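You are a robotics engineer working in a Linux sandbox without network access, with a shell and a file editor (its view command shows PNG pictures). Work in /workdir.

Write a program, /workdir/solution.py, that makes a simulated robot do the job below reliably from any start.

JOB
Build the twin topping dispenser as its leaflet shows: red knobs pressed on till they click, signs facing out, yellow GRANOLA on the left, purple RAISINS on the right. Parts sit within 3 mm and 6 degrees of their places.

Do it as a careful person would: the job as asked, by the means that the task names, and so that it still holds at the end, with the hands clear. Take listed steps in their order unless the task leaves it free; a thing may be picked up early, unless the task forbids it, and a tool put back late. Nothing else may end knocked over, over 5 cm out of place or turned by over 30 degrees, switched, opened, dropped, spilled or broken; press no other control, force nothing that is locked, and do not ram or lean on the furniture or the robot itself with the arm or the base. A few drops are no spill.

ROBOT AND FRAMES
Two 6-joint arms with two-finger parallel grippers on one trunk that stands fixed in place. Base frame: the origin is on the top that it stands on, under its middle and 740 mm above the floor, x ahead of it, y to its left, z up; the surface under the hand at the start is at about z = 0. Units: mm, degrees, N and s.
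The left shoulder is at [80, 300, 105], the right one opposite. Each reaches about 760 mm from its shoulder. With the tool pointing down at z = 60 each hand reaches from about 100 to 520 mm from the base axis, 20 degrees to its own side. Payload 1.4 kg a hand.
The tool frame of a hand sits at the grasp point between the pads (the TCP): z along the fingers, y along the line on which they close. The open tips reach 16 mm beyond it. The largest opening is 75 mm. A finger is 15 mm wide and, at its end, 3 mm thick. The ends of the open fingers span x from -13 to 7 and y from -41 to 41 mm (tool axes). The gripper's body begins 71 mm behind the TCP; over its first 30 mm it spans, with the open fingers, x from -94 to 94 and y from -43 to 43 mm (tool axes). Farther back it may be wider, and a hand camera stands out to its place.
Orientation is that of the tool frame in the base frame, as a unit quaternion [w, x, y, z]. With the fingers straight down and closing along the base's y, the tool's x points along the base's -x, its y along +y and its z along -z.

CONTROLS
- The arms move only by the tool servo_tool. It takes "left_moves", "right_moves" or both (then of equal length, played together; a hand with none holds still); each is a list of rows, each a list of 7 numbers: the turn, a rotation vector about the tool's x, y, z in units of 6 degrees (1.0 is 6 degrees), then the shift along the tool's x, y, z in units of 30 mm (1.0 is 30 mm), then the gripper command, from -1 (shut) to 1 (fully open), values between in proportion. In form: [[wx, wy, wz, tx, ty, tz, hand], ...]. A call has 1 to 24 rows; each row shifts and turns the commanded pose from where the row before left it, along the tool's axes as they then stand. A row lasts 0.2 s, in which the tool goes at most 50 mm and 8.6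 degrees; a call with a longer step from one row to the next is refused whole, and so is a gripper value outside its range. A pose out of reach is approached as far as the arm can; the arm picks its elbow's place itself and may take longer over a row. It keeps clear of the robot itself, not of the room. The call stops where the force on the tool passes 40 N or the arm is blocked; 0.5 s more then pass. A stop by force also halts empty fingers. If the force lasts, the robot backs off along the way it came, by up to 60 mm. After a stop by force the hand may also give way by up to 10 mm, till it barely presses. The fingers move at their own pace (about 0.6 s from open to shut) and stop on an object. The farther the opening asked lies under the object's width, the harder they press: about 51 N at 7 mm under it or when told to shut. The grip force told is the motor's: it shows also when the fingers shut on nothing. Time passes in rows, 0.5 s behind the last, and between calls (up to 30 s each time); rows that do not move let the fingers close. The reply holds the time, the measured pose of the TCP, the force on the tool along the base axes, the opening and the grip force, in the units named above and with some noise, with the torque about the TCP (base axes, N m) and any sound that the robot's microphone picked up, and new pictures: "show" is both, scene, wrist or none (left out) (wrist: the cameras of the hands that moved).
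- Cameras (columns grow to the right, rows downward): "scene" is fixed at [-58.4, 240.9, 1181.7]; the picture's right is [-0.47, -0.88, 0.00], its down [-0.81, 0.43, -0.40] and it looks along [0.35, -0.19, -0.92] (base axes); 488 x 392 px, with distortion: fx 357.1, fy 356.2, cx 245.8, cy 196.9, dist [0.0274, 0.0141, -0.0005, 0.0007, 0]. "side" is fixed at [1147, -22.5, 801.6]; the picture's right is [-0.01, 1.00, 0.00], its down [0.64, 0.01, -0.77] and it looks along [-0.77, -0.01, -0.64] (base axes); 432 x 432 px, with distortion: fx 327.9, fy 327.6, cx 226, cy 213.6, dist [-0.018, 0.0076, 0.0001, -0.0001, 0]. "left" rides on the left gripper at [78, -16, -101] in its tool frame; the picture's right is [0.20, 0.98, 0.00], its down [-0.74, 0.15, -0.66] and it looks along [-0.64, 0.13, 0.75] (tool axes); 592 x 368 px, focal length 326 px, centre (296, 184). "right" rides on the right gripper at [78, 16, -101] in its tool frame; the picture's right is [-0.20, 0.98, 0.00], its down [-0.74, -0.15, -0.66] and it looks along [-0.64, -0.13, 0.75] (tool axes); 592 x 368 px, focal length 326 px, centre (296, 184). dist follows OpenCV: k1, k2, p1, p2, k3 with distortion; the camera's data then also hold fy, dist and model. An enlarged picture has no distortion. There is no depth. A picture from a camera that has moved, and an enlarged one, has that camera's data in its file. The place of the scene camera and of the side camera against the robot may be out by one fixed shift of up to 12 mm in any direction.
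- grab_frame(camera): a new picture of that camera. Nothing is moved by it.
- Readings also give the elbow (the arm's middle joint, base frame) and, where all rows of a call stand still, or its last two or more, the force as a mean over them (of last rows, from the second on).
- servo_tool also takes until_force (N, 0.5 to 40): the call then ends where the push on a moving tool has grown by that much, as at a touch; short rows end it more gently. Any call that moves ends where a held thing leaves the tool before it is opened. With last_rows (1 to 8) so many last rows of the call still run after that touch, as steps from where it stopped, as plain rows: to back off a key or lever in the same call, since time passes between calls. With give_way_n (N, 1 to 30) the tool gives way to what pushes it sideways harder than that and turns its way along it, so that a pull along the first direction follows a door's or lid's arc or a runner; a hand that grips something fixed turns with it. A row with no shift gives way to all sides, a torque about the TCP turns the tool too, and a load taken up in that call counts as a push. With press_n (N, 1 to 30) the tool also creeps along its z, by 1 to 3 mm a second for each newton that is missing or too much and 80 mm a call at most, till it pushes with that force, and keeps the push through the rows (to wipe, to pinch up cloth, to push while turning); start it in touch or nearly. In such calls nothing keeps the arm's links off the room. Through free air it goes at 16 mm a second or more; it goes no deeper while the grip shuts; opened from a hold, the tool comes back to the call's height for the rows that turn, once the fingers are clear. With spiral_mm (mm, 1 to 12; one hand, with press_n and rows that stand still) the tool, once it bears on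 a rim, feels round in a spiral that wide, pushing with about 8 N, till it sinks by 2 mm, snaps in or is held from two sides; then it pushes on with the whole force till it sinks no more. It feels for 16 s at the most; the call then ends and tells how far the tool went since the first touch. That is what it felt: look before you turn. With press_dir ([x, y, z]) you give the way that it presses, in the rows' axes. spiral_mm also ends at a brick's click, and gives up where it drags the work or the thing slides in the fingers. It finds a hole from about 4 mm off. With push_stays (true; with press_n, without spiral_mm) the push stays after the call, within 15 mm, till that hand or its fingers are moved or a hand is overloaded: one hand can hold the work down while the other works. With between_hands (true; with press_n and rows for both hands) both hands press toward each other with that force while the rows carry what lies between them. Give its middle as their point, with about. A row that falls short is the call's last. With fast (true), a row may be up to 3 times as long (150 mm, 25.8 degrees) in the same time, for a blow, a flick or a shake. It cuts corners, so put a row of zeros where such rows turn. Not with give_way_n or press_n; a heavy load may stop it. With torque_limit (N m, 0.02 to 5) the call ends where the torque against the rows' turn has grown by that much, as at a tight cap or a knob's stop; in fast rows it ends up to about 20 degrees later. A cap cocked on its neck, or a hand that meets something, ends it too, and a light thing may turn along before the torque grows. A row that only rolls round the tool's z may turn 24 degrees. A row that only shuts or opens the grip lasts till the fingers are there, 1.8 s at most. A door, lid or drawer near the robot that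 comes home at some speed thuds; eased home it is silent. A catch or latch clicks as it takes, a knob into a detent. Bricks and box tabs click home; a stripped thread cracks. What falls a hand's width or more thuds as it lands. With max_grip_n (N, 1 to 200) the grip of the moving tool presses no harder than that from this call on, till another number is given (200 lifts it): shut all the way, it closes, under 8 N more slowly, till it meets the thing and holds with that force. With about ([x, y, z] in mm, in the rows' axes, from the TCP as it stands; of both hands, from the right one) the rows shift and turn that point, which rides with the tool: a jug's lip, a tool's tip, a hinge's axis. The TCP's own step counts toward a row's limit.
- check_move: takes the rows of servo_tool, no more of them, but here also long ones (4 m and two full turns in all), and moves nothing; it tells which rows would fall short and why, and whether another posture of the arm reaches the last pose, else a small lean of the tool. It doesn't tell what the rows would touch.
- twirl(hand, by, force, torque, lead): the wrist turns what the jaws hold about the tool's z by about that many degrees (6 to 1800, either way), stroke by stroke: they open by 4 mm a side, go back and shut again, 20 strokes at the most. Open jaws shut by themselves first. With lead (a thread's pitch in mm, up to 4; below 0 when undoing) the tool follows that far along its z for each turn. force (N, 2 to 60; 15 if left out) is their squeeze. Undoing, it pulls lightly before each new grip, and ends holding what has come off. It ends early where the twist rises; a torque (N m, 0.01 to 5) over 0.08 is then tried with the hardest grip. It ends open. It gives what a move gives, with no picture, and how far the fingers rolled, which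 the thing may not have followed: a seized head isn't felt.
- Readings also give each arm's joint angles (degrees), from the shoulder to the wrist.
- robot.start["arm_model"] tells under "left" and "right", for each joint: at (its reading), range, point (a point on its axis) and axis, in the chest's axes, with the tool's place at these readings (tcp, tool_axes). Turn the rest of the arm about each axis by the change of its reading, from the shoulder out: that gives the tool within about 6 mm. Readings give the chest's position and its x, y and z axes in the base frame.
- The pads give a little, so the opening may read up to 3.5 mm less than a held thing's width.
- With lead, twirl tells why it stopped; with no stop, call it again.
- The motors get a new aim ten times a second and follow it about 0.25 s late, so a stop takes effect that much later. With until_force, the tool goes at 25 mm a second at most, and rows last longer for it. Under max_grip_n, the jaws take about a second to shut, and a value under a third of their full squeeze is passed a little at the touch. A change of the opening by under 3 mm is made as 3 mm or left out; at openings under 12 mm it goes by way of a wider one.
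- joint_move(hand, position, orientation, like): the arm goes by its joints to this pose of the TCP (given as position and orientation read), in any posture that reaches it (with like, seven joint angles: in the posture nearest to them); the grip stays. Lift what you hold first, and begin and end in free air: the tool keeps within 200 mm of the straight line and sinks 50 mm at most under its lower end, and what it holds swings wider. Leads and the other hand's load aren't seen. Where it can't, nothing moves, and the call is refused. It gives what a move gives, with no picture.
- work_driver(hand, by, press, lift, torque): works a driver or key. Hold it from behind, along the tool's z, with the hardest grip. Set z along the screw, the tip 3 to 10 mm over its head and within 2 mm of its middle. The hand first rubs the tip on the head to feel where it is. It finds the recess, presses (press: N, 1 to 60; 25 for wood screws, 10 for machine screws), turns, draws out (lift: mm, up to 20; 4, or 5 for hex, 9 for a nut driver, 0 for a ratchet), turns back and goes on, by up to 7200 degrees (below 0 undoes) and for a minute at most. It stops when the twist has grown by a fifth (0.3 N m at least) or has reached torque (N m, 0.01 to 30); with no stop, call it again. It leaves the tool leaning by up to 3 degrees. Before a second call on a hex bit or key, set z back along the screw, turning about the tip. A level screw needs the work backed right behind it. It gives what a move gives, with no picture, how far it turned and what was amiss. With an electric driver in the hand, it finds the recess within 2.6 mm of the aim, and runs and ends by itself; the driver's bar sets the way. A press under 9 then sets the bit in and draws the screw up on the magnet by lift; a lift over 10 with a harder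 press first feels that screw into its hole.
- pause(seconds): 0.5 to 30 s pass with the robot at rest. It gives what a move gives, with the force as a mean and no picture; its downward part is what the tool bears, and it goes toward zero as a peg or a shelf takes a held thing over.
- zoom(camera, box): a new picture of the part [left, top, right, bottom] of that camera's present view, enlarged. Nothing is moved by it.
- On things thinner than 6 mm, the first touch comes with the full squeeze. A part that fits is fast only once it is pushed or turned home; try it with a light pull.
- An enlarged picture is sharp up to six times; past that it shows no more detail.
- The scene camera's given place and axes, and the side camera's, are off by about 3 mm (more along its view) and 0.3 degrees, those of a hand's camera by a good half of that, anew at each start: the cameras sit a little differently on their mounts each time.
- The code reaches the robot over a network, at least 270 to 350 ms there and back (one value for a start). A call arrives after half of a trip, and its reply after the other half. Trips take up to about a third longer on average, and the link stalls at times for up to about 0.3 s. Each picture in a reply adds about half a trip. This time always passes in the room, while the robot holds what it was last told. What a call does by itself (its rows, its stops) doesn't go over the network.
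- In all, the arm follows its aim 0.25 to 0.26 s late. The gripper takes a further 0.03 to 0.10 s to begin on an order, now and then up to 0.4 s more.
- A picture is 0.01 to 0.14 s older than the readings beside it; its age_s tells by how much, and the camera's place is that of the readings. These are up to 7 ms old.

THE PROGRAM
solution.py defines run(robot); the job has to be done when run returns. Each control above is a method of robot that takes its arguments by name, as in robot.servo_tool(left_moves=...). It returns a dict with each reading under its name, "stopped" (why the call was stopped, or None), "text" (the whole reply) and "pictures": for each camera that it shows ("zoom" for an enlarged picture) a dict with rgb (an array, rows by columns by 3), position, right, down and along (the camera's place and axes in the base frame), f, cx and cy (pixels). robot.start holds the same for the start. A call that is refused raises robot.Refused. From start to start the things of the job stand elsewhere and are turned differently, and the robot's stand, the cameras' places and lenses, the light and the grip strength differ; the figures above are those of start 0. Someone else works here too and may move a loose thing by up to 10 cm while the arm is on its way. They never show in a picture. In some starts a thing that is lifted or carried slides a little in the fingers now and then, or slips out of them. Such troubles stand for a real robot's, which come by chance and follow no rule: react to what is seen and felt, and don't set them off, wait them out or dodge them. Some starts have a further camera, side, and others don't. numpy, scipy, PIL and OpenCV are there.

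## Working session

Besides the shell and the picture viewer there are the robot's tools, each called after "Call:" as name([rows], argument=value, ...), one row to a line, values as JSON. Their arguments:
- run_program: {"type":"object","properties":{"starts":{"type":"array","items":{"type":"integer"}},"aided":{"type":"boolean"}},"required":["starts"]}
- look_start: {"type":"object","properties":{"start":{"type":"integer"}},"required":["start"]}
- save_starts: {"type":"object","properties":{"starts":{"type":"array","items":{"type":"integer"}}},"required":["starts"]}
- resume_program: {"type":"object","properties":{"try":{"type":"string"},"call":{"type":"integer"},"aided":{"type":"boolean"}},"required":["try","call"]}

Start 0 reads:
t: 0.0
left_position: [397.1, 296.1, 111.8]
left_orientation: [-0.01, 0.0, 1.0, -0.003]
left_wrist_force: [1.0, -0.1, -0.2]
left_wrist_torque: [-0.02, -0.01, -0.02]
left_finger_gap: 75.0
left_grip_force: 0.1
left_joint angles: [0.4, 25.6, 0.0, 76.4, 79.2, 89.5, 0.4]
left_elbow: [193.9, 299.1, 343.1]
right_position: [399.2, -296.6, 118.3]
right_orientation: [-0.013, 0.001, 1.0, 0.003]
right_wrist_force: [-0.9, -0.5, -0.9]
right_wrist_torque: [0.0, 0.01, 0.03]
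right_finger_gap: 75.0
right_grip_force: 0.1
right_joint angles: [0.4, 26.5, 0.0, 73.5, 81.5, 89.7, 0.5]
right_elbow: [198.1, -299.0, 341.0]
chest position: [-0.0, -0.2, 105.1]
chest axes: [[1.0, 0.0, 0.0], [0.0, 1.0, 0.0], [0.0, 0.0, 1.0]]
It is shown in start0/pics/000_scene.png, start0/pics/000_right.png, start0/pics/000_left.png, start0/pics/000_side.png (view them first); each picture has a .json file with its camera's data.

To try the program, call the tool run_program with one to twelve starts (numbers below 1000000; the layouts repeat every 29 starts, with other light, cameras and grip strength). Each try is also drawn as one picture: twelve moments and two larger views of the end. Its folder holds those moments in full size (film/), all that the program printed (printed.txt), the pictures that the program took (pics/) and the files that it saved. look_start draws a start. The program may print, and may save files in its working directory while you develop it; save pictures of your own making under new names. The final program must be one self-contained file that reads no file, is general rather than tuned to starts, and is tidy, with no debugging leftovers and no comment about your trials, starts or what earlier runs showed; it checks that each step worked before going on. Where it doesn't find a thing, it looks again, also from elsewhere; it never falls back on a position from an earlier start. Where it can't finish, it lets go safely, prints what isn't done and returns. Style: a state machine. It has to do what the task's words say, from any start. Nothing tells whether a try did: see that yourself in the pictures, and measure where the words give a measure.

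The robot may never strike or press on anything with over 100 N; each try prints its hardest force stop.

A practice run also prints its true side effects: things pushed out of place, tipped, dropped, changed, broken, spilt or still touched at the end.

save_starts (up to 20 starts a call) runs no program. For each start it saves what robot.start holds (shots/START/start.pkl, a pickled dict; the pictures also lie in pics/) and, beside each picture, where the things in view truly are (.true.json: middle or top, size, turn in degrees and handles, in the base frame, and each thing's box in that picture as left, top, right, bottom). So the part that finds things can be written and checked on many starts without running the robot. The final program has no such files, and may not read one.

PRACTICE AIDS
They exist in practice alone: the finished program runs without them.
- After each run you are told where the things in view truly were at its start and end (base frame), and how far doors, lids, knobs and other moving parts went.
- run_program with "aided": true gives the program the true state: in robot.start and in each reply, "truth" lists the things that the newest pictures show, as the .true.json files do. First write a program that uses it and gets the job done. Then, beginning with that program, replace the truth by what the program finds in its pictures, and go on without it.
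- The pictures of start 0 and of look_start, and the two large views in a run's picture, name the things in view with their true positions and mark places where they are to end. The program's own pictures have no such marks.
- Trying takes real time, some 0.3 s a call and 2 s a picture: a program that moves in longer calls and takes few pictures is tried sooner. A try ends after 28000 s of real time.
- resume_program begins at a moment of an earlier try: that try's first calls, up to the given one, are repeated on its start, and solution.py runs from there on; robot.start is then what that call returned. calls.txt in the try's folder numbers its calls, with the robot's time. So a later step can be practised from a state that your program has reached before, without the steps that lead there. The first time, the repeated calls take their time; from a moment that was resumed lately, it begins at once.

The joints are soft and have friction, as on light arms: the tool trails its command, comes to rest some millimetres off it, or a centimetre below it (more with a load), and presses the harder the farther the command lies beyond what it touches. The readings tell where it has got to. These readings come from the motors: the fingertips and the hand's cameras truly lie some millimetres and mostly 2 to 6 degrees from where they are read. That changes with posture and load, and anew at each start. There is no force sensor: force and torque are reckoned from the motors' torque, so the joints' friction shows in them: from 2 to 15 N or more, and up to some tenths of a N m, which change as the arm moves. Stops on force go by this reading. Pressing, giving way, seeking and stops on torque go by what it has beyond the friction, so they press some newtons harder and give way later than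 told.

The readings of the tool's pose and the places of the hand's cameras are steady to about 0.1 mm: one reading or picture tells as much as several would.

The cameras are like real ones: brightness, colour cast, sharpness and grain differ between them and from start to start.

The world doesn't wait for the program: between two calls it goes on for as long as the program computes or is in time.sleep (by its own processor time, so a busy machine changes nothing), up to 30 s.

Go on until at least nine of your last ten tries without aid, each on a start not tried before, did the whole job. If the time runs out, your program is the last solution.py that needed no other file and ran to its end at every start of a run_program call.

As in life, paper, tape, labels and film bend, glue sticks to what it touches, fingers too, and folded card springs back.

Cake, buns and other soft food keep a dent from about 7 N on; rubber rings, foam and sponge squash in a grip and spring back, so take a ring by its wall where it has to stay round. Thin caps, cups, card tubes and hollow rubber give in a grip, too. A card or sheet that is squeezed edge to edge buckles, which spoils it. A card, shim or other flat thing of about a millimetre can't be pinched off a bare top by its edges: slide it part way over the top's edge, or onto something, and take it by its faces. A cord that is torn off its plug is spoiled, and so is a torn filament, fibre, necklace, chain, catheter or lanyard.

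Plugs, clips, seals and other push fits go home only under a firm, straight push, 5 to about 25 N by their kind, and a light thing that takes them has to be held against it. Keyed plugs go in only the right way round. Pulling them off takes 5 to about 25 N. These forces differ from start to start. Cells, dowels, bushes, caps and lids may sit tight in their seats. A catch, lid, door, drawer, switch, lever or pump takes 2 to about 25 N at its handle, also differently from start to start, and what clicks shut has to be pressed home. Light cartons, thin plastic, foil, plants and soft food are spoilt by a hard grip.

```bash
cd /workdir; ls -laR . | head -50; cat start0/pics/*.json; nproc; free -g; python3 -c "import cv2, scipy, numpy, sys; print(cv2.__version__, scipy.__version__, numpy.__version__, sys.version)"
```

```text
.:
total 16
drwxr-xr-x  4 agent agent 4096 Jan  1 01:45 .
drwxr-xr-x 22 root  root  4096 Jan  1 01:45 ..
drwxr-xr-x  2 agent agent 4096 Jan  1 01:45 pics
drwxr-xr-x  3 agent agent 4096 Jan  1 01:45 start0

./pics:
total 8
drwxr-xr-x 2 agent agent 4096 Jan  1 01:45 .
drwxr-xr-x 4 agent agent 4096 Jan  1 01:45 ..

./start0:
total 12
drwxr-xr-x 3 agent agent 4096 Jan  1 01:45 .
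drwxr-xr-x 4 agent agent 4096 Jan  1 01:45 ..
drwxr-xr-x 2 agent agent 4096 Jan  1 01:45 pics

./start0/pics:
total 1248
drwxr-xr-x 2 agent agent   4096 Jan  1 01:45 .
drwxr-xr-x 3 agent agent   4096 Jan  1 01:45 ..
-rw-r--r-- 1 agent agent    195 Jan  1  1970 000_left.json
-rw-r--r-- 1 agent agent 266019 Jan  1  1970 000_left.png
-rw-r--r-- 1 agent agent    196 Jan  1  1970 000_right.json
-rw-r--r-- 1 agent agent 326165 Jan  1  1970 000_right.png
-rw-r--r-- 1 agent agent    273 Jan  1  1970 000_scene.json
-rw-r--r-- 1 agent agent 324272 Jan  1  1970 000_scene.png
-rw-r--r-- 1 agent agent    269 Jan  1  1970 000_side.json
-rw-r--r-- 1 agent agent 331621 Jan  1  1970 000_side.png
{"position": [323.1, 280.8, 214.9], "right": [-0.2019, 0.9794, -0.0044], "down": [0.7522, 0.1579, 0.6398], "along": [0.6273, 0.1259, -0.7686], "f": 326.5, "cx": 296.0, "cy": 184.0, "age_s": 0.02}{"position": [324.1, -281.1, 222.5], "right": [0.2055, 0.9786, -0.002], "down": [0.7555, -0.1573, 0.6359], "along": [0.6221, -0.1322, -0.7717], "f": 326.5, "cx": 296.0, "cy": 184.0, "age_s": 0.03}{"position": [-58.4, 240.9, 1181.7], "right": [-0.4742, -0.8804, 0.0], "down": [-0.8067, 0.4345, -0.4006], "along": [0.3527, -0.19, -0.9162], "f": 357.1, "cx": 245.8, "cy": 196.9, "fy": 356.2, "dist": [0.0274, 0.0141, -0.0005, 0.0007, 0], "model": "radial", "age_s": 0.089}{"position": [1147.0, -22.5, 801.6], "right": [-0.0098, 1.0, 0.0], "down": [0.6392, 0.0063, -0.769], "along": [-0.769, -0.0075, -0.6392], "f": 327.9, "cx": 226.0, "cy": 213.6, "fy": 327.6, "dist": [-0.018, 0.0076, 0.0001, -0.0001, 0], "model": "radial", "age_s": 0.085}2
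               total        used        free      shared  buff/cache   available
Mem:               3           0           3           0           0           3
Swap:              0           0           0
4.12.0 1.16.1 2.3.5 3.13.15 (main, Aug  5 2026, 12:25:43) [GCC 15.3.0]
```

View /workdir/start0/pics/000_scene.png

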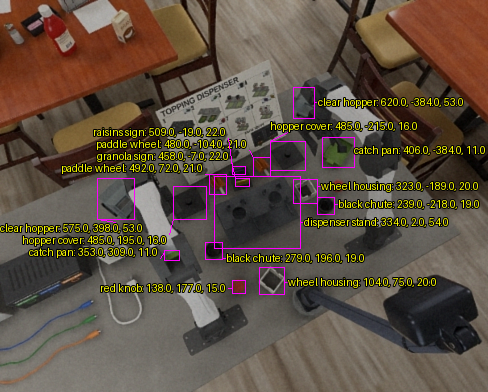

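View /workdir/start0/pics/000_side.png

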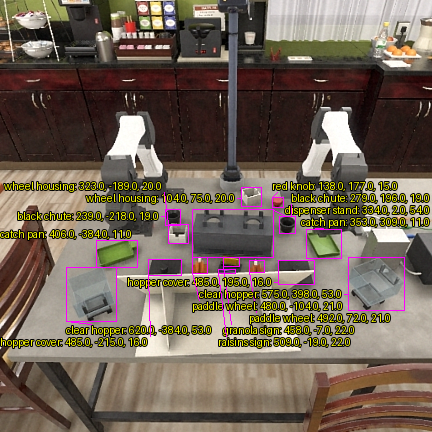

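View /workdir/start0/pics/000_left.png

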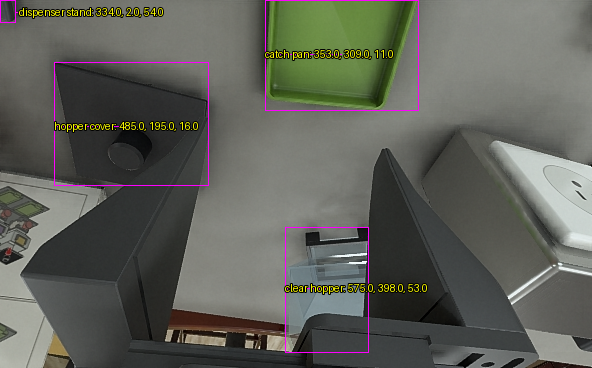

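View /workdir/start0/pics/000_right.png

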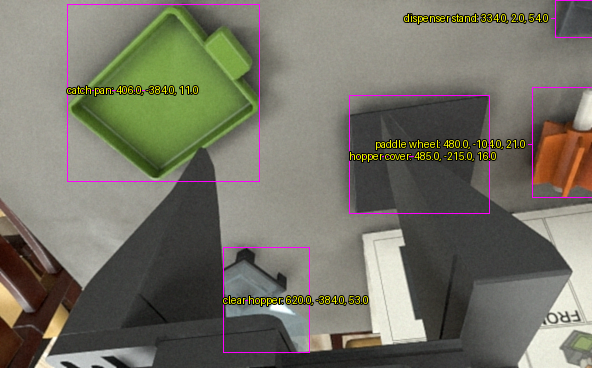

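Call:
save_starts(starts=[0,1,2,3,4,5,6,7,8,9,10,11,12,13,14,15,16,17,18,19])

```text
shots/0: start.pkl, pics/000_scene.true.json, pics/000_right.true.json, pics/000_left.true.json, pics/000_side.true.json
shots/1: start.pkl, pics/000_scene.true.json, pics/000_right.true.json, pics/000_left.true.json, pics/000_side.true.json
shots/2: start.pkl, pics/000_scene.true.json, pics/000_right.true.json, pics/000_left.true.json, pics/000_side.true.json
shots/3: start.pkl, pics/000_scene.true.json, pics/000_right.true.json, pics/000_left.true.json, pics/000_side.true.json
shots/4: start.pkl, pics/000_scene.true.json, pics/000_right.true.json, pics/000_left.true.json, pics/000_side.true.json
shots/5: start.pkl, pics/000_scene.true.json, pics/000_right.true.json, pics/000_left.true.json, pics/000_side.true.json
shots/6: start.pkl, pics/000_scene.true.json, pics/000_right.true.json, pics/000_left.true.json, pics/000_side.true.json
shots/7: start.pkl, pics/000_scene.true.json, pics/000_right.true.json, pics/000_left.true.json, pics/000_side.true.json
shots/8: start.pkl, pics/000_scene.true.json, pics/000_right.true.json, pics/000_left.true.json, pics/000_side.true.json
shots/9: start.pkl, pics/000_scene.true.json, pics/000_right.true.json, pics/000_left.true.json, pics/000_side.true.json
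shots/10: start.pkl, pics/000_scene.true.json, pics/000_right.true.json, pics/000_left.true.json, pics/000_side.true.json
shots/11: start.pkl, pics/000_scene.true.json, pics/000_right.true.json, pics/000_left.true.json, pics/000_side.true.json
shots/12: start.pkl, pics/000_scene.true.json, pics/000_right.true.json, pics/000_left.true.json, pics/000_side.true.json
shots/13: start.pkl, pics/000_scene.true.json, pics/000_right.true.json, pics/000_left.true.json, pics/000_side.true.json
shots/14: start.pkl, pics/000_scene.true.json, pics/000_right.true.json, pics/000_left.true.json, pics/000_side.true.json
shots/15: start.pkl, pics/000_scene.true.json, pics/000_right.true.json, pics/000_left.true.json, pics/000_side.true.json
shots/16: start.pkl, pics/000_scene.true.json, pics/000_right.true.json, pics/000_left.true.json, pics/000_side.true.json
shots/17: start.pkl, pics/000_scene.true.json, pics/000_right.true.json, pics/000_left.true.json, pics/000_side.true.json
shots/18: start.pkl, pics/000_scene.true.json, pics/000_right.true.json, pics/000_left.true.json, pics/000_side.true.json
shots/19: start.pkl, pics/000_scene.true.json, pics/000_right.true.json, pics/000_left.true.json, pics/000_side.true.json
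```

Call:
save_starts(starts=[20,21,22,23,24,25,26,27,28])

```text
shots/20: start.pkl, pics/000_scene.true.json, pics/000_right.true.json, pics/000_left.true.json, pics/000_side.true.json
shots/21: start.pkl, pics/000_scene.true.json, pics/000_right.true.json, pics/000_left.true.json, pics/000_side.true.json
shots/22: start.pkl, pics/000_scene.true.json, pics/000_right.true.json, pics/000_left.true.json, pics/000_side.true.json
shots/23: start.pkl, pics/000_scene.true.json, pics/000_right.true.json, pics/000_left.true.json, pics/000_side.true.json
shots/24: start.pkl, pics/000_scene.true.json, pics/000_right.true.json, pics/000_left.true.json, pics/000_side.true.json
shots/25: start.pkl, pics/000_scene.true.json, pics/000_right.true.json, pics/000_left.true.json, pics/000_side.true.json
shots/26: start.pkl, pics/000_scene.true.json, pics/000_right.true.json, pics/000_left.true.json, pics/000_side.true.json
shots/27: start.pkl, pics/000_scene.true.json, pics/000_right.true.json, pics/000_left.true.json, pics/000_side.true.json
shots/28: start.pkl, pics/000_scene.true.json, pics/000_right.true.json, pics/000_left.true.json, pics/000_side.true.json
```

```bash
cd /workdir; ls -R shots/0; cat shots/0/pics/000_scene.true.json; echo; python3 -c "
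import pickle
s=pickle.load(open('shots/0/start.pkl','rb'))
for k,v in s.items():
    if k=='pictures':
        for c,p in v.items(): print(c,{a:(b.shape if hasattr(b,'shape') and b.ndim>1 else b) for a,b in p.items()})
    else: print(k,v)
"
```

```text
shots/0:
pics
start.pkl

shots/0/pics:
000_left.json
000_left.png
000_left.true.json
000_right.json
000_right.png
000_right.true.json
000_scene.json
000_scene.png
000_scene.true.json
000_side.json
000_side.png
000_side.true.json
{"time_s": 0.0, "things": [{"name": "dispenser stand", "centre": [334.0, 2.0, 54.0], "size": [260.0, 156.0, 108.0], "yaw": -93.0, "tilt": 0, "foot_top_z": [0.0, 108.0], "box": [214, 176, 300, 248]}, {"name": "catch pan", "centre": [353.0, 309.0, 11.0], "size": [80.0, 125.0, 22.0], "yaw": -80.0, "tilt": 0, "foot_top_z": [0.0, 22.0], "box": [164, 250, 179, 260]}, {"name": "black chute", "centre": [279.0, 196.0, 19.0], "size": [57.0, 57.0, 38.0], "yaw": -69.0, "tilt": 0, "foot_top_z": [0.0, 38.0], "box": [205, 242, 222, 259]}, {"name": "wheel housing", "centre": [104.0, 75.0, 20.0], "size": [58.0, 58.0, 40.0], "yaw": 23.0, "tilt": 0, "foot_top_z": [0.0, 40.0], "box": [259, 267, 284, 294]}, {"name": "paddle wheel", "centre": [492.0, 72.0, 21.0], "size": [46.0, 41.0, 84.0], "yaw": -90.0, "tilt": 90, "foot_top_z": [0.0, 41.0], "box": [209, 174, 226, 194]}, {"name": "clear hopper", "centre": [575.0, 398.0, 53.0], "size": [96.0, 104.0, 106.0], "yaw": -156.0, "tilt": 0, "foot_top_z": [0.0, 106.0], "box": [97, 178, 134, 219]}, {"name": "granola sign", "centre": [458.0, -7.0, 22.0], "size": [50.0, 4.0, 36.0], "yaw": -102.0, "tilt": 0, "foot_top_z": [4.0, 40.0], "box": [235, 178, 249, 186]}, {"name": "hopper cover", "centre": [485.0, 195.0, 16.0], "size": [96.0, 96.0, 31.0], "yaw": -90.0, "tilt": 0, "foot_top_z":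 [0.0, 31.0], "box": [173, 186, 206, 219]}, {"name": "catch pan", "centre": [406.0, -384.0, 11.0], "size": [80.0, 125.0, 22.0], "yaw": -153.0, "tilt": 0, "foot_top_z": [0.0, 22.0], "box": [322, 137, 354, 167]}, {"name": "black chute", "centre": [239.0, -218.0, 19.0], "size": [57.0, 57.0, 38.0], "yaw": 164.0, "tilt": 0, "foot_top_z": [0.0, 38.0], "box": [317, 197, 334, 214]}, {"name": "wheel housing", "centre": [323.0, -189.0, 20.0], "size": [58.0, 58.0, 40.0], "yaw": 87.0, "tilt": 0, "foot_top_z": [0.0, 40.0], "box": [293, 179, 317, 203]}, {"name": "paddle wheel", "centre": [480.0, -104.0, 21.0], "size": [46.0, 41.0, 84.0], "yaw": -87.0, "tilt": 90, "foot_top_z": [0.0, 41.0], "box": [253, 157, 270, 176]}, {"name": "clear hopper", "centre": [620.0, -384.0, 53.0], "size": [96.0, 104.0, 106.0], "yaw": 120.0, "tilt": 0, "foot_top_z": [0.0, 106.0], "box": [293, 87, 314, 118]}, {"name": "raisins sign", "centre": [509.0, -19.0, 22.0], "size": [50.0, 4.0, 36.0], "yaw": -102.0, "tilt": 0, "foot_top_z": [4.0, 40.0], "box": [232, 166, 245, 174]}, {"name": "hopper cover", "centre": [485.0, -215.0, 16.0], "size": [96.0, 96.0, 31.0], "yaw": -90.0, "tilt": 0, "foot_top_z": [0.0, 31.0], "box": [270, 141, 305, 170]}, {"name": "red knob", "centre": [138.0, 177.0, 15.0], "size": [42.0, 42.0, 29.0], "yaw": 55.0, "tilt": 0, "foot_top_z": [0.0, 29.0], "box": [232, 280, 245, 293]}]}
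stopped None
text t: 0.0
left_position: [397.1, 296.1, 111.8]
left_orientation: [-0.01, 0.0, 1.0, -0.003]
left_wrist_force: [1.0, -0.1, -0.2]
left_wrist_torque: [-0.02, -0.01, -0.02]
left_finger_gap: 75.0
left_grip_force: 0.1
left_joint angles: [0.4, 25.6, 0.0, 76.4, 79.2, 89.5, 0.4]
left_elbow: [193.9, 299.1, 343.1]
right_position: [399.2, -296.6, 118.3]
right_orientation: [-0.013, 0.001, 1.0, 0.003]
right_wrist_force: [-0.9, -0.5, -0.9]
right_wrist_torque: [0.0, 0.01, 0.03]
right_finger_gap: 75.0
right_grip_force: 0.1
right_joint angles: [0.4, 26.5, 0.0, 73.5, 81.5, 89.7, 0.5]
right_elbow: [198.1, -299.0, 341.0]
chest position: [-0.0, -0.2, 105.1]
chest axes: [[1.0, 0.0, 0.0], [0.0, 1.0, 0.0], [0.0, 0.0, 1.0]]
t 0.0
left_position [397.1, 296.1, 111.8]
left_orientation [-0.01, 0.0, 1.0, -0.003]
left_wrist_force [1.0, -0.1, -0.2]
left_wrist_torque [-0.02, -0.01, -0.02]
left_finger_gap 75.0
left_grip_force 0.1
left_joint angles [0.4, 25.6, 0.0, 76.4, 79.2, 89.5, 0.4]
left_elbow [193.9, 299.1, 343.1]
right_position [399.2, -296.6, 118.3]
right_orientation [-0.013, 0.001, 1.0, 0.003]
right_wrist_force [-0.9, -0.5, -0.9]
right_wrist_torque [0.0, 0.01, 0.03]
right_finger_gap 75.0
right_grip_force 0.1
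right_joint angles [0.4, 26.5, 0.0, 73.5, 81.5, 89.7, 0.5]
right_elbow [198.1, -299.0, 341.0]
chest position [-0.0, -0.2, 105.1]
chest axes [[1.0, 0.0, 0.0], [0.0, 1.0, 0.0], [0.0, 0.0, 1.0]]
scene {'position': array([ -58.4,  240.9, 1181.7]), 'right': array([-0.4742, -0.8804,  0.    ]), 'down': array([-0.8067,  0.4345, -0.4006]), 'along': array([ 0.3527, -0.19  , -0.9162]), 'f': 357.1, 'cx': 245.8, 'cy': 196.9, 'fy': 356.2, 'dist': array([ 0.0274,  0.0141, -0.0005,  0.0007,  0.    ]), 'model': 'radial', 'age_s': 0.089, 'rgb': (392, 488, 3)}
right {'position': array([ 324.1, -281.1,  222.5]), 'right': array([ 0.2055,  0.9786, -0.002 ]), 'down': array([ 0.7555, -0.1573,  0.6359]), 'along': array([ 0.6221, -0.1322, -0.7717]), 'f': 326.5, 'cx': 296.0, 'cy': 184.0, 'age_s': 0.03, 'rgb': (368, 592, 3)}
left {'position': array([323.1, 280.8, 214.9]), 'right': array([-0.2019,  0.9794, -0.0044]), 'down': array([0.7522, 0.1579, 0.6398]), 'along': array([ 0.6273,  0.1259, -0.7686]), 'f': 326.5, 'cx': 296.0, 'cy': 184.0, 'age_s': 0.02, 'rgb': (368, 592, 3)}
side {'position': array([1147. ,  -22.5,  801.6]), 'right': array([-0.0098,  1.    ,  0.    ]), 'down': array([ 0.6392,  0.0063, -0.769 ]), 'along': array([-0.769 , -0.0075, -0.6392]), 'f': 327.9, 'cx': 226.0, 'cy': 213.6, 'fy': 327.6, 'dist': array([-0.018 ,  0.0076,  0.0001, -0.0001,  0.    ]), 'model': 'radial', 'age_s': 0.085, 'rgb': (432, 432, 3)}
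arm_model {'left': {'at': [0.42, 25.56, 0.0, 76.38, 79.23, 89.55, 0.38], 'range': [[-148.0, 173.0], [-88.0, 118.0], [0.0, 0.0], [2.0, 175.0], [-88.0, 88.0], [2.0, 178.0], [-118.0, 118.0]], 'point': [[60.0, 300.0, -40.9], [80.0, 299.8, 0.0], [80.0, 299.8, 0.0], [193.9, 299.0, 238.2], [446.0, 297.2, 246.2], [484.0, 296.9, 171.4], [443.8, 296.9, 136.9]], 'axis': [[0.0, 0.0, -1.0], [0.0073, 1.0, 0.0], [0.0, 0.0, 0.0], [0.0073, 1.0, 0.0], [0.0073, 1.0, 0.0], [0.9998, -0.0073, -0.0205], [0.0206, 0.0078, 0.9998]], 'slides': [False, False, False, False, False, False, False], 'tcp': [397.1, 295.9, 6.8], 'tool_axes': [[-0.9998, 0.0007, 0.0206], [0.0005, 1.0, -0.0078], [-0.0206, -0.0078, -0.9998]]}, 'right': {'at': [0.38, 26.55, 0.0, 73.53, 81.46, 89.73, 0.51], 'range': [[-148.0, 173.0], [-88.0, 118.0], [0.0, 0.0], [2.0, 175.0], [-88.0, 88.0], [2.0, 178.0], [-118.0, 118.0]], 'point': [[60.0, -300.0, -40.9], [80.0, -299.8, 0.0], [80.0, -299.8, 0.0], [198.0, -299.1, 236.2], [449.7, -297.4, 252.4], [487.2, -297.2, 177.3], [446.8, -297.3, 143.1]], 'axis': [[0.0, 0.0, 1.0], [-0.0066, 1.0, 0.0], [0.0, 0.0, 0.0], [-0.0066, 1.0, 0.0], [-0.0066, 1.0, 0.0], [-0.9996, -0.0066, 0.027], [-0.027, 0.0046, -0.9996]], 'slides': [False, False, False, False, False, False, False], 'tcp': [399.2, -296.6, 13.4], 'tool_axes': [[-0.9996, 0.0023, 0.027], [0.0024, 1.0, 0.0045], [-0.027, 0.0046, -0.9996]]}}
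```

```bash
cd /workdir; cat > solution.py <<'EOF'
import numpy as np, cv2, pickle
def run(robot):
    def z(cam, box, name):
        r = robot.zoom(camera=cam, box=box)
        p = r['pictures']['zoom']
        print(name, p['rgb'].shape, {k:v for k,v in p.items() if k!='rgb'})
        cv2.imwrite(name+'.png', p['rgb'][:,:,::-1])
    z('scene',[150,55,290,175],'z_leaf')
    z('scene',[155,80,225,170],'z_leaf1')
    z('scene',[210,55,285,150],'z_leaf2')
    z('scene',[200,165,320,260],'z_stand')
    z('scene',[200,140,280,205],'z_signs')
    z('scene',[220,255,300,310],'z_knob')
    z('scene',[280,160,360,225],'z_hous')
    z('scene',[80,165,160,230],'z_hop')
    z('side',[185,195,285,285],'z_sstand')
    z('side',[235,180,307,240],'z_sknob')
    z('side',[340,250,412,322],'z_shop')
    z('side',[55,255,127,327],'z_shop2')
    z('side',[140,200,212,280],'z_shous')
    print(robot.start.get('truth'))
EOF
```

```text
(no output)
```

Call:
run_program(starts=[0], aided=true)

```text
start 0: the program ran to its end; ended at 7 s after 13 calls; force stops 0; side effects: none; picture: runs/003_start0/film.png
truly, at the start (base frame, mm): dispenser stand middle [334.0, 2.0, 54.0], turned -93.0 degrees; catch pan middle [353.0, 309.0, 11.0], turned -80.0 degrees; black chute middle [279.0, 196.0, 19.0], turned -69.0 degrees; wheel housing middle [104.0, 75.0, 20.0], turned 23.0 degrees; paddle wheel middle [492.0, 72.0, 21.0], turned -90.0 degrees; clear hopper middle [575.0, 398.0, 53.0], turned -156.0 degrees; granola sign middle [458.0, -7.0, 22.0], turned -102.0 degrees; hopper cover middle [485.0, 195.0, 16.0], turned -90.0 degrees; catch pan middle [406.0, -384.0, 11.0], turned -153.0 degrees; black chute middle [239.0, -218.0, 19.0], turned 164.0 degrees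; wheel housing middle [323.0, -189.0, 20.0], turned 87.0 degrees; paddle wheel middle [480.0, -104.0, 21.0], turned -87.0 degrees; clear hopper middle [620.0, -384.0, 53.0], turned 120.0 degrees; raisins sign middle [509.0, -19.0, 22.0], turned -102.0 degrees; hopper cover middle [485.0, -215.0, 16.0], turned -90.0 degrees; red knob middle [138.0, 177.0, 15.0], turned 55.0 degrees
truly, at the end (base frame, mm): dispenser stand middle [334.0, 2.0, 54.0], turned -93.0 degrees; catch pan middle [353.0, 309.0, 11.0], turned -80.0 degrees; black chute middle [279.0, 196.0, 19.0], turned -69.0 degrees; wheel housing middle [104.0, 75.0, 20.0], turned 23.0 degrees; paddle wheel middle [492.0, 72.0, 21.0], turned -90.0 degrees; clear hopper middle [575.0, 398.0, 53.0], turned -156.0 degrees; granola sign middle [458.0, -7.0, 22.0], turned -102.0 degrees; hopper cover middle [485.0, 195.0, 16.0], turned -90.0 degrees; catch pan middle [406.0, -384.0, 11.0], turned -153.0 degrees; black chute middle [239.0, -218.0, 19.0], turned 164.0 degrees; wheel housing middle [323.0, -189.0, 20.0], turned 87.0 degrees; paddle wheel middle [480.0, -104.0, 21.0], turned -87.0 degrees; clear hopper middle [620.0, -384.0, 53.0], turned 120.0 degrees; raisins sign middle [509.0, -19.0, 22.0], turned -102.0 degrees; hopper cover middle [485.0, -215.0, 16.0], turned -90.0 degrees; red knob middle [138.0, 177.0, 15.0], turned 55.0 degrees
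y': -246.2, 'age_s': 0.064}
z_shous (432, 432, 3) {'position': array([1147. ,  -22.5,  801.6]), 'right': array([-0.0098,  1.    ,  0.    ]), 'down': array([ 0.6392,  0.0063, -0.769 ]), 'along': array([-0.769 , -0.0075, -0.6392]), 'f': 1766.2, 'cx': 485.6, 'cy': 73.1, 'age_s': 0.057}
[{'name': 'dispenser stand', 'centre': [334.0, 2.0, 54.0], 'size': [260.0, 156.0, 108.0], 'yaw': -93.0, 'tilt': 0, 'foot_top_z': [0.0, 108.0]}, {'name': 'catch pan', 'centre': [353.0, 309.0, 11.0], 'size': [80.0, 125.0, 22.0], 'yaw': -80.0, 'tilt': 0, 'foot_top_z': [0.0, 22.0]}, {'name': 'black chute', 'centre': [279.0, 196.0, 19.0], 'size': [57.0, 57.0, 38.0], 'yaw': -69.0, 'tilt': 0, 'foot_top_z': [0.0, 38.0]}, {'name': 'wheel housing', 'centre': [104.0, 75.0, 20.0], 'size': [58.0, 58.0, 40.0], 'yaw': 23.0, 'tilt': 0, 'foot_top_z': [0.0, 40.0]}, {'name': 'paddle wheel', 'centre': [492.0, 72.0, 21.0], 'size': [46.0, 41.0, 84.0], 'yaw': -90.0, 'tilt': 90, 'foot_top_z': [0.0, 41.0]}, {'name': 'clear hopper', 'centre': [575.0, 398.0, 53.0], 'size': [96.0, 104.0, 106.0], 'yaw': -156.0, 'tilt': 0, 'foot_top_z': [0.0, 106.0]}, {'name': 'granola sign', 'centre': [458.0, -7.0, 22.0], 'size': [50.0, 4.0, 36.0], 'yaw': -102.0, 'tilt': 0, 'foot_top_z': [4.0, 40.0]}, {'name': 'hopper cover', 'centre': [485.0, 195.0, 16.0], 'size': [96.0, 96.0, 31.0], 'yaw': -90.0, 'tilt': 0, 'foot_top_z': [0.0, 31.0]}, {'name': 'catch pan', 'centre': [406.0, -384.0, 11.0], 'size': [80.0, 125.0, 22.0], 'yaw': -153.0, 'tilt': 0, 'foot_top_z': [0.0, 22.0]}, {'name': 'black chute', 'centre': [239.0, -218.0, 19.0], 'size': [57.0, 57.0, 38.0], 'yaw': 164.0, 'tilt': 0, 'foot_top_z': [0.0, 38.0]}, {'name': 'wheel housing', 'centre': [323.0, -189.0, 20.0], 'size': [58.0, 58.0, 40.0], 'yaw': 87.0, 'tilt': 0, 'foot_top_z': [0.0, 40.0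]}, {'name': 'paddle wheel', 'centre': [480.0, -104.0, 21.0], 'size': [46.0, 41.0, 84.0], 'yaw': -87.0, 'tilt': 90, 'foot_top_z': [0.0, 41.0]}, {'name': 'clear hopper', 'centre': [620.0, -384.0, 53.0], 'size': [96.0, 104.0, 106.0], 'yaw': 120.0, 'tilt': 0, 'foot_top_z': [0.0, 106.0]}, {'name': 'raisins sign', 'centre': [509.0, -19.0, 22.0], 'size': [50.0, 4.0, 36.0], 'yaw': -102.0, 'tilt': 0, 'foot_top_z': [4.0, 40.0]}, {'name': 'hopper cover', 'centre': [485.0, -215.0, 16.0], 'size': [96.0, 96.0, 31.0], 'yaw': -90.0, 'tilt': 0, 'foot_top_z': [0.0, 31.0]}, {'name': 'red knob', 'centre': [138.0, 177.0, 15.0], 'size': [42.0, 42.0, 29.0], 'yaw': 55.0, 'tilt': 0, 'foot_top_z': [0.0, 29.0]}]
```

```bash
cd /workdir; ls -R runs/003_start0; cat runs/003_start0/printed.txt | cut -c1-400 | head -20; cat runs/003_start0/calls.txt
```

```text
runs/003_start0:
calls.txt
film
film.png
pics
printed.txt
solution.py
z_hop.png
z_hous.png
z_knob.png
z_leaf.png
z_leaf1.png
z_leaf2.png
z_shop.png
z_shop2.png
z_shous.png
z_signs.png
z_sknob.png
z_sstand.png
z_stand.png

runs/003_start0/film:
00_0s.png
01_0s.png
02_0s.png
03_5s.png
04_5s.png
05_5s.png
06_5s.png
07_5s.png
08_5s.png
09_7s.png
10_7s.png
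11_7s.png

runs/003_start0/pics:
000_left.json
000_left.png
000_right.json
000_right.png
000_scene.json
000_scene.png
000_side.json
000_side.png
001_zoom.json
001_zoom.png
002_zoom.json
002_zoom.png
003_zoom.json
003_zoom.png
004_zoom.json
004_zoom.png
005_zoom.json
005_zoom.png
006_zoom.json
006_zoom.png
007_zoom.json
007_zoom.png
008_zoom.json
008_zoom.png
009_zoom.json
009_zoom.png
010_zoom.json
010_zoom.png
011_zoom.json
011_zoom.png
013_zoom.json
013_zoom.png
014_zoom.json
014_zoom.png
z_leaf (392, 488, 3) {'position': array([ -58.4,  240.9, 1181.7]), 'right': array([-0.4742, -0.8804,  0.    ]), 'down': array([-0.8067,  0.4345, -0.4006]), 'along': array([ 0.3527, -0.19  , -0.9162]), 'f': 1169.2, 'cx': 328.3, 'cy': 463.2, 'age_s': 0.059}
z_leaf1 (392, 488, 3) {'position': array([ -58.4,  240.9, 1181.7]), 'right': array([-0.4742, -0.8804,  0.    ]), 'down': array([-0.8067,  0.4345, -0.4006]), 'along': array([ 0.3527, -0.19  , -0.9162]), 'f': 1556.1, 'cx': 486.7, 'cy': 508.9, 'age_s': 0.079}
z_leaf2 (392, 488, 3) {'position': array([ -58.4,  240.9, 1181.7]), 'right': array([-0.4742, -0.8804,  0.    ]), 'down': array([-0.8067,  0.4345, -0.4006]), 'along': array([ 0.3527, -0.19  , -0.9162]), 'f': 1479.4, 'cx': 236.9, 'cy': 586.1, 'age_s': 0.072}
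z_stand (392, 488, 3) {'position': array([ -58.4,  240.9, 1181.7]), 'right': array([-0.4742, -0.8804,  0.    ]), 'down': array([-0.8067,  0.4345, -0.4006]), 'along': array([ 0.3527, -0.19  , -0.9162]), 'f': 1453.7, 'cx': 186.4, 'cy': 132.3, 'age_s': 0.049}
z_signs (392, 488, 3) {'position': array([ -58.4,  240.9, 1181.7]), 'right': array([-0.4742, -0.8804,  0.    ]), 'down': array([-0.8067,  0.4345, -0.4006]), 'along': array([ 0.3527, -0.19  , -0.9162]), 'f': 2147.8, 'cx': 279.0, 'cy': 342.8, 'age_s': 0.075}
z_knob (392, 488, 3) {'position': array([ -58.4,  240.9, 1181.7]), 'right': array([-0.4742, -0.8804,  0.    ]), 'down': array([-0.8067,  0.4345, -0.4006]), 'along': array([ 0.3527, -0.19  , -0.9162]), 'f': 2180.7, 'cx': 157.5, 'cy': -327.3, 'age_s': 0.052}
z_hous (392, 488, 3) {'position': array([ -58.4,  240.9, 1181.7]), 'right': array([-0.4742, -0.8804,  0.    ]), 'down': array([-0.8067,  0.4345, -0.4006]), 'along': array([ 0.3527, -0.19  , -0.9162]), 'f': 2147.8, 'cx': -201.0, 'cy': 222.3, 'age_s': 0.055}
z_hop (392, 488, 3) {'position': array([ -58.4,  240.9, 1181.7]), 'right': array([-0.4742, -0.8804,  0.    ]), 'down': array([-0.8067,  0.4345, -0.4006]), 'along': array([ 0.3527, -0.19  , -0.9162]), 'f': 2150.5, 'cx': 998.5, 'cy': 192.1, 'age_s': 0.082}
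z_sstand (432, 432, 3) {'position': array([1147. ,  -22.5,  801.6]), 'right': array([-0.0098,  1.    ,  0.    ]), 'down': array([ 0.6392,  0.0063, -0.769 ]), 'along': array([-0.769 , -0.0075, -0.6392]), 'f': 1414.8, 'cx': 176.9, 'cy': 101.7, 'age_s': 0.061}
z_sknob (432, 432, 3) {'position': array([1147. ,  -22.5,  801.6]), 'right': array([-0.0098,  1.    ,  0.    ]), 'down': array([ 0.6392,  0.0063, -0.769 ]), 'along': array([-0.769 , -0.0075, -0.6392]), 'f': 1964.7, 'cx': -54.3, 'cy': 237.7, 'age_s': 0.084}
z_shop (432, 432, 3) {'position': array([1147. ,  -22.5,  801.6]), 'right': array([-0.0098,  1.    ,  0.    ]), 'down': array([ 0.6392,  0.0063, -0.769 ]), 'along': array([-0.769 , -0.0075, -0.6392]), 'f': 1942.0, 'cx': -677.1, 'cy': -215.6, 'age_s': 0.087}
z_shop2 (432, 432, 3) {'position': array([1147. ,  -22.5,  801.6]), 'right': array([-0.0098,  1.    ,  0.    ]), 'down': array([ 0.6392,  0.0063, -0.769 ]), 'along': array([-0.769 , -0.0075, -0.6392]), 'f': 1946.5, 'cx': 1020.7, 'cy': -246.2, 'age_s': 0.064}
z_shous (432, 432, 3) {'position': array([1147. ,  -22.5,  801.6]), 'right': array([-0.0098,  1.    ,  0.    ]), 'down': array([ 0.6392,  0.0063, -0.769 ]), 'along': array([-0.769 , -0.0075, -0.6392]), 'f': 1766.2, 'cx': 485.6, 'cy': 73.1, 'age_s': 0.057}
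[{'name': 'dispenser stand', 'centre': [334.0, 2.0, 54.0], 'size': [260.0, 156.0, 108.0], 'yaw': -93.0, 'tilt': 0, 'foot_top_z': [0.0, 108.0]}, {'name': 'catch pan', 'centre': [353.0, 309.0, 11.0], 'size': [80.0, 125.0, 22.0], 'yaw': -80.0, 'tilt': 0, 'foot_top_z': [0.0, 22.0]}, {'name': 'black chute', 'centre': [279.0, 196.0, 19.0], 'size': [57.0, 57.0, 38.0], 'yaw': -69.0, 'tilt': 0, 'foot_top_z
1 0.2 s zoom
2 0.8 s zoom
3 1.2 s zoom
4 1.8 s zoom
5 2.3 s zoom
6 2.8 s zoom
7 3.3 s zoom
8 3.9 s zoom
9 4.3 s zoom
10 4.8 s zoom
11 5.3 s zoom
12 5.8 s zoom
13 6.2 s zoom
```

View /workdir/runs/003_start0/film.png

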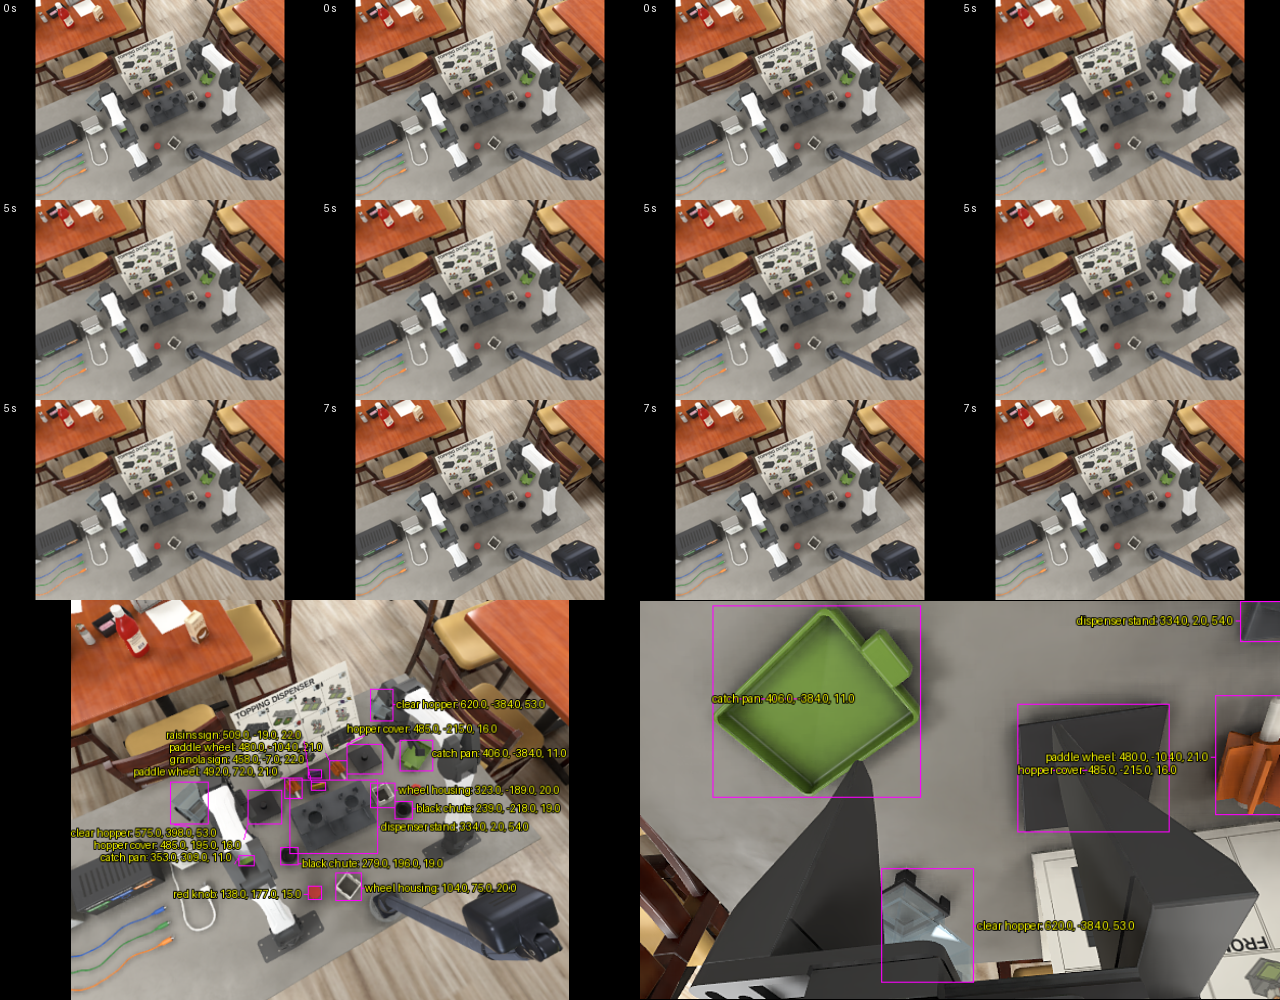

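```bash
cd /workdir; mkdir -p v tools; cat > tools/mont.py <<'EOF'
import sys, cv2, numpy as np
def mont(files, out, cols=2, scale=1.0, gain=1.0):
    ims=[]
    for f in files:
        im = cv2.imread(f) if isinstance(f,str) else f
        if scale!=1: im=cv2.resize(im,None,fx=scale,fy=scale,interpolation=cv2.INTER_CUBIC if scale>1 else cv2.INTER_AREA)
        if gain!=1: im=(255*(im/255.)**(1/gain)).astype(np.uint8)
        im=im.copy()
        if isinstance(f,str): cv2.putText(im,f.split('/')[-1][:-4],(3,12),cv2.FONT_HERSHEY_SIMPLEX,0.45,(0,255,255),1)
        ims.append(im)
    h=max(i.shape[0] for i in ims); w=max(i.shape[1] for i in ims)
    rows=(len(ims)+cols-1)//cols
    M=np.zeros((rows*h,cols*w,3),np.uint8)
    for k,i in enumerate(ims):
        M[(k//cols)*h:(k//cols)*h+i.shape[0],(k%cols)*w:(k%cols)*w+i.shape[1]]=i
    cv2.imwrite(out,M)
if __name__=='__main__':
    mont(sys.argv[5:],sys.argv[1],int(sys.argv[2]),float(sys.argv[3]),float(sys.argv[4]))
EOF
R=runs/003_start0; python3 tools/mont.py v/a.png 2 1.6 1.2 $R/z_leaf1.png $R/z_leaf2.png; python3 tools/mont.py v/b.png 3 1.1 1.5 $R/z_stand.png $R/z_signs.png $R/z_knob.png $R/z_hous.png $R/z_hop.png $R/z_sstand.png $R/z_sknob.png $R/z_shop.png $R/z_shop2.png
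```

```text
(no output)
```

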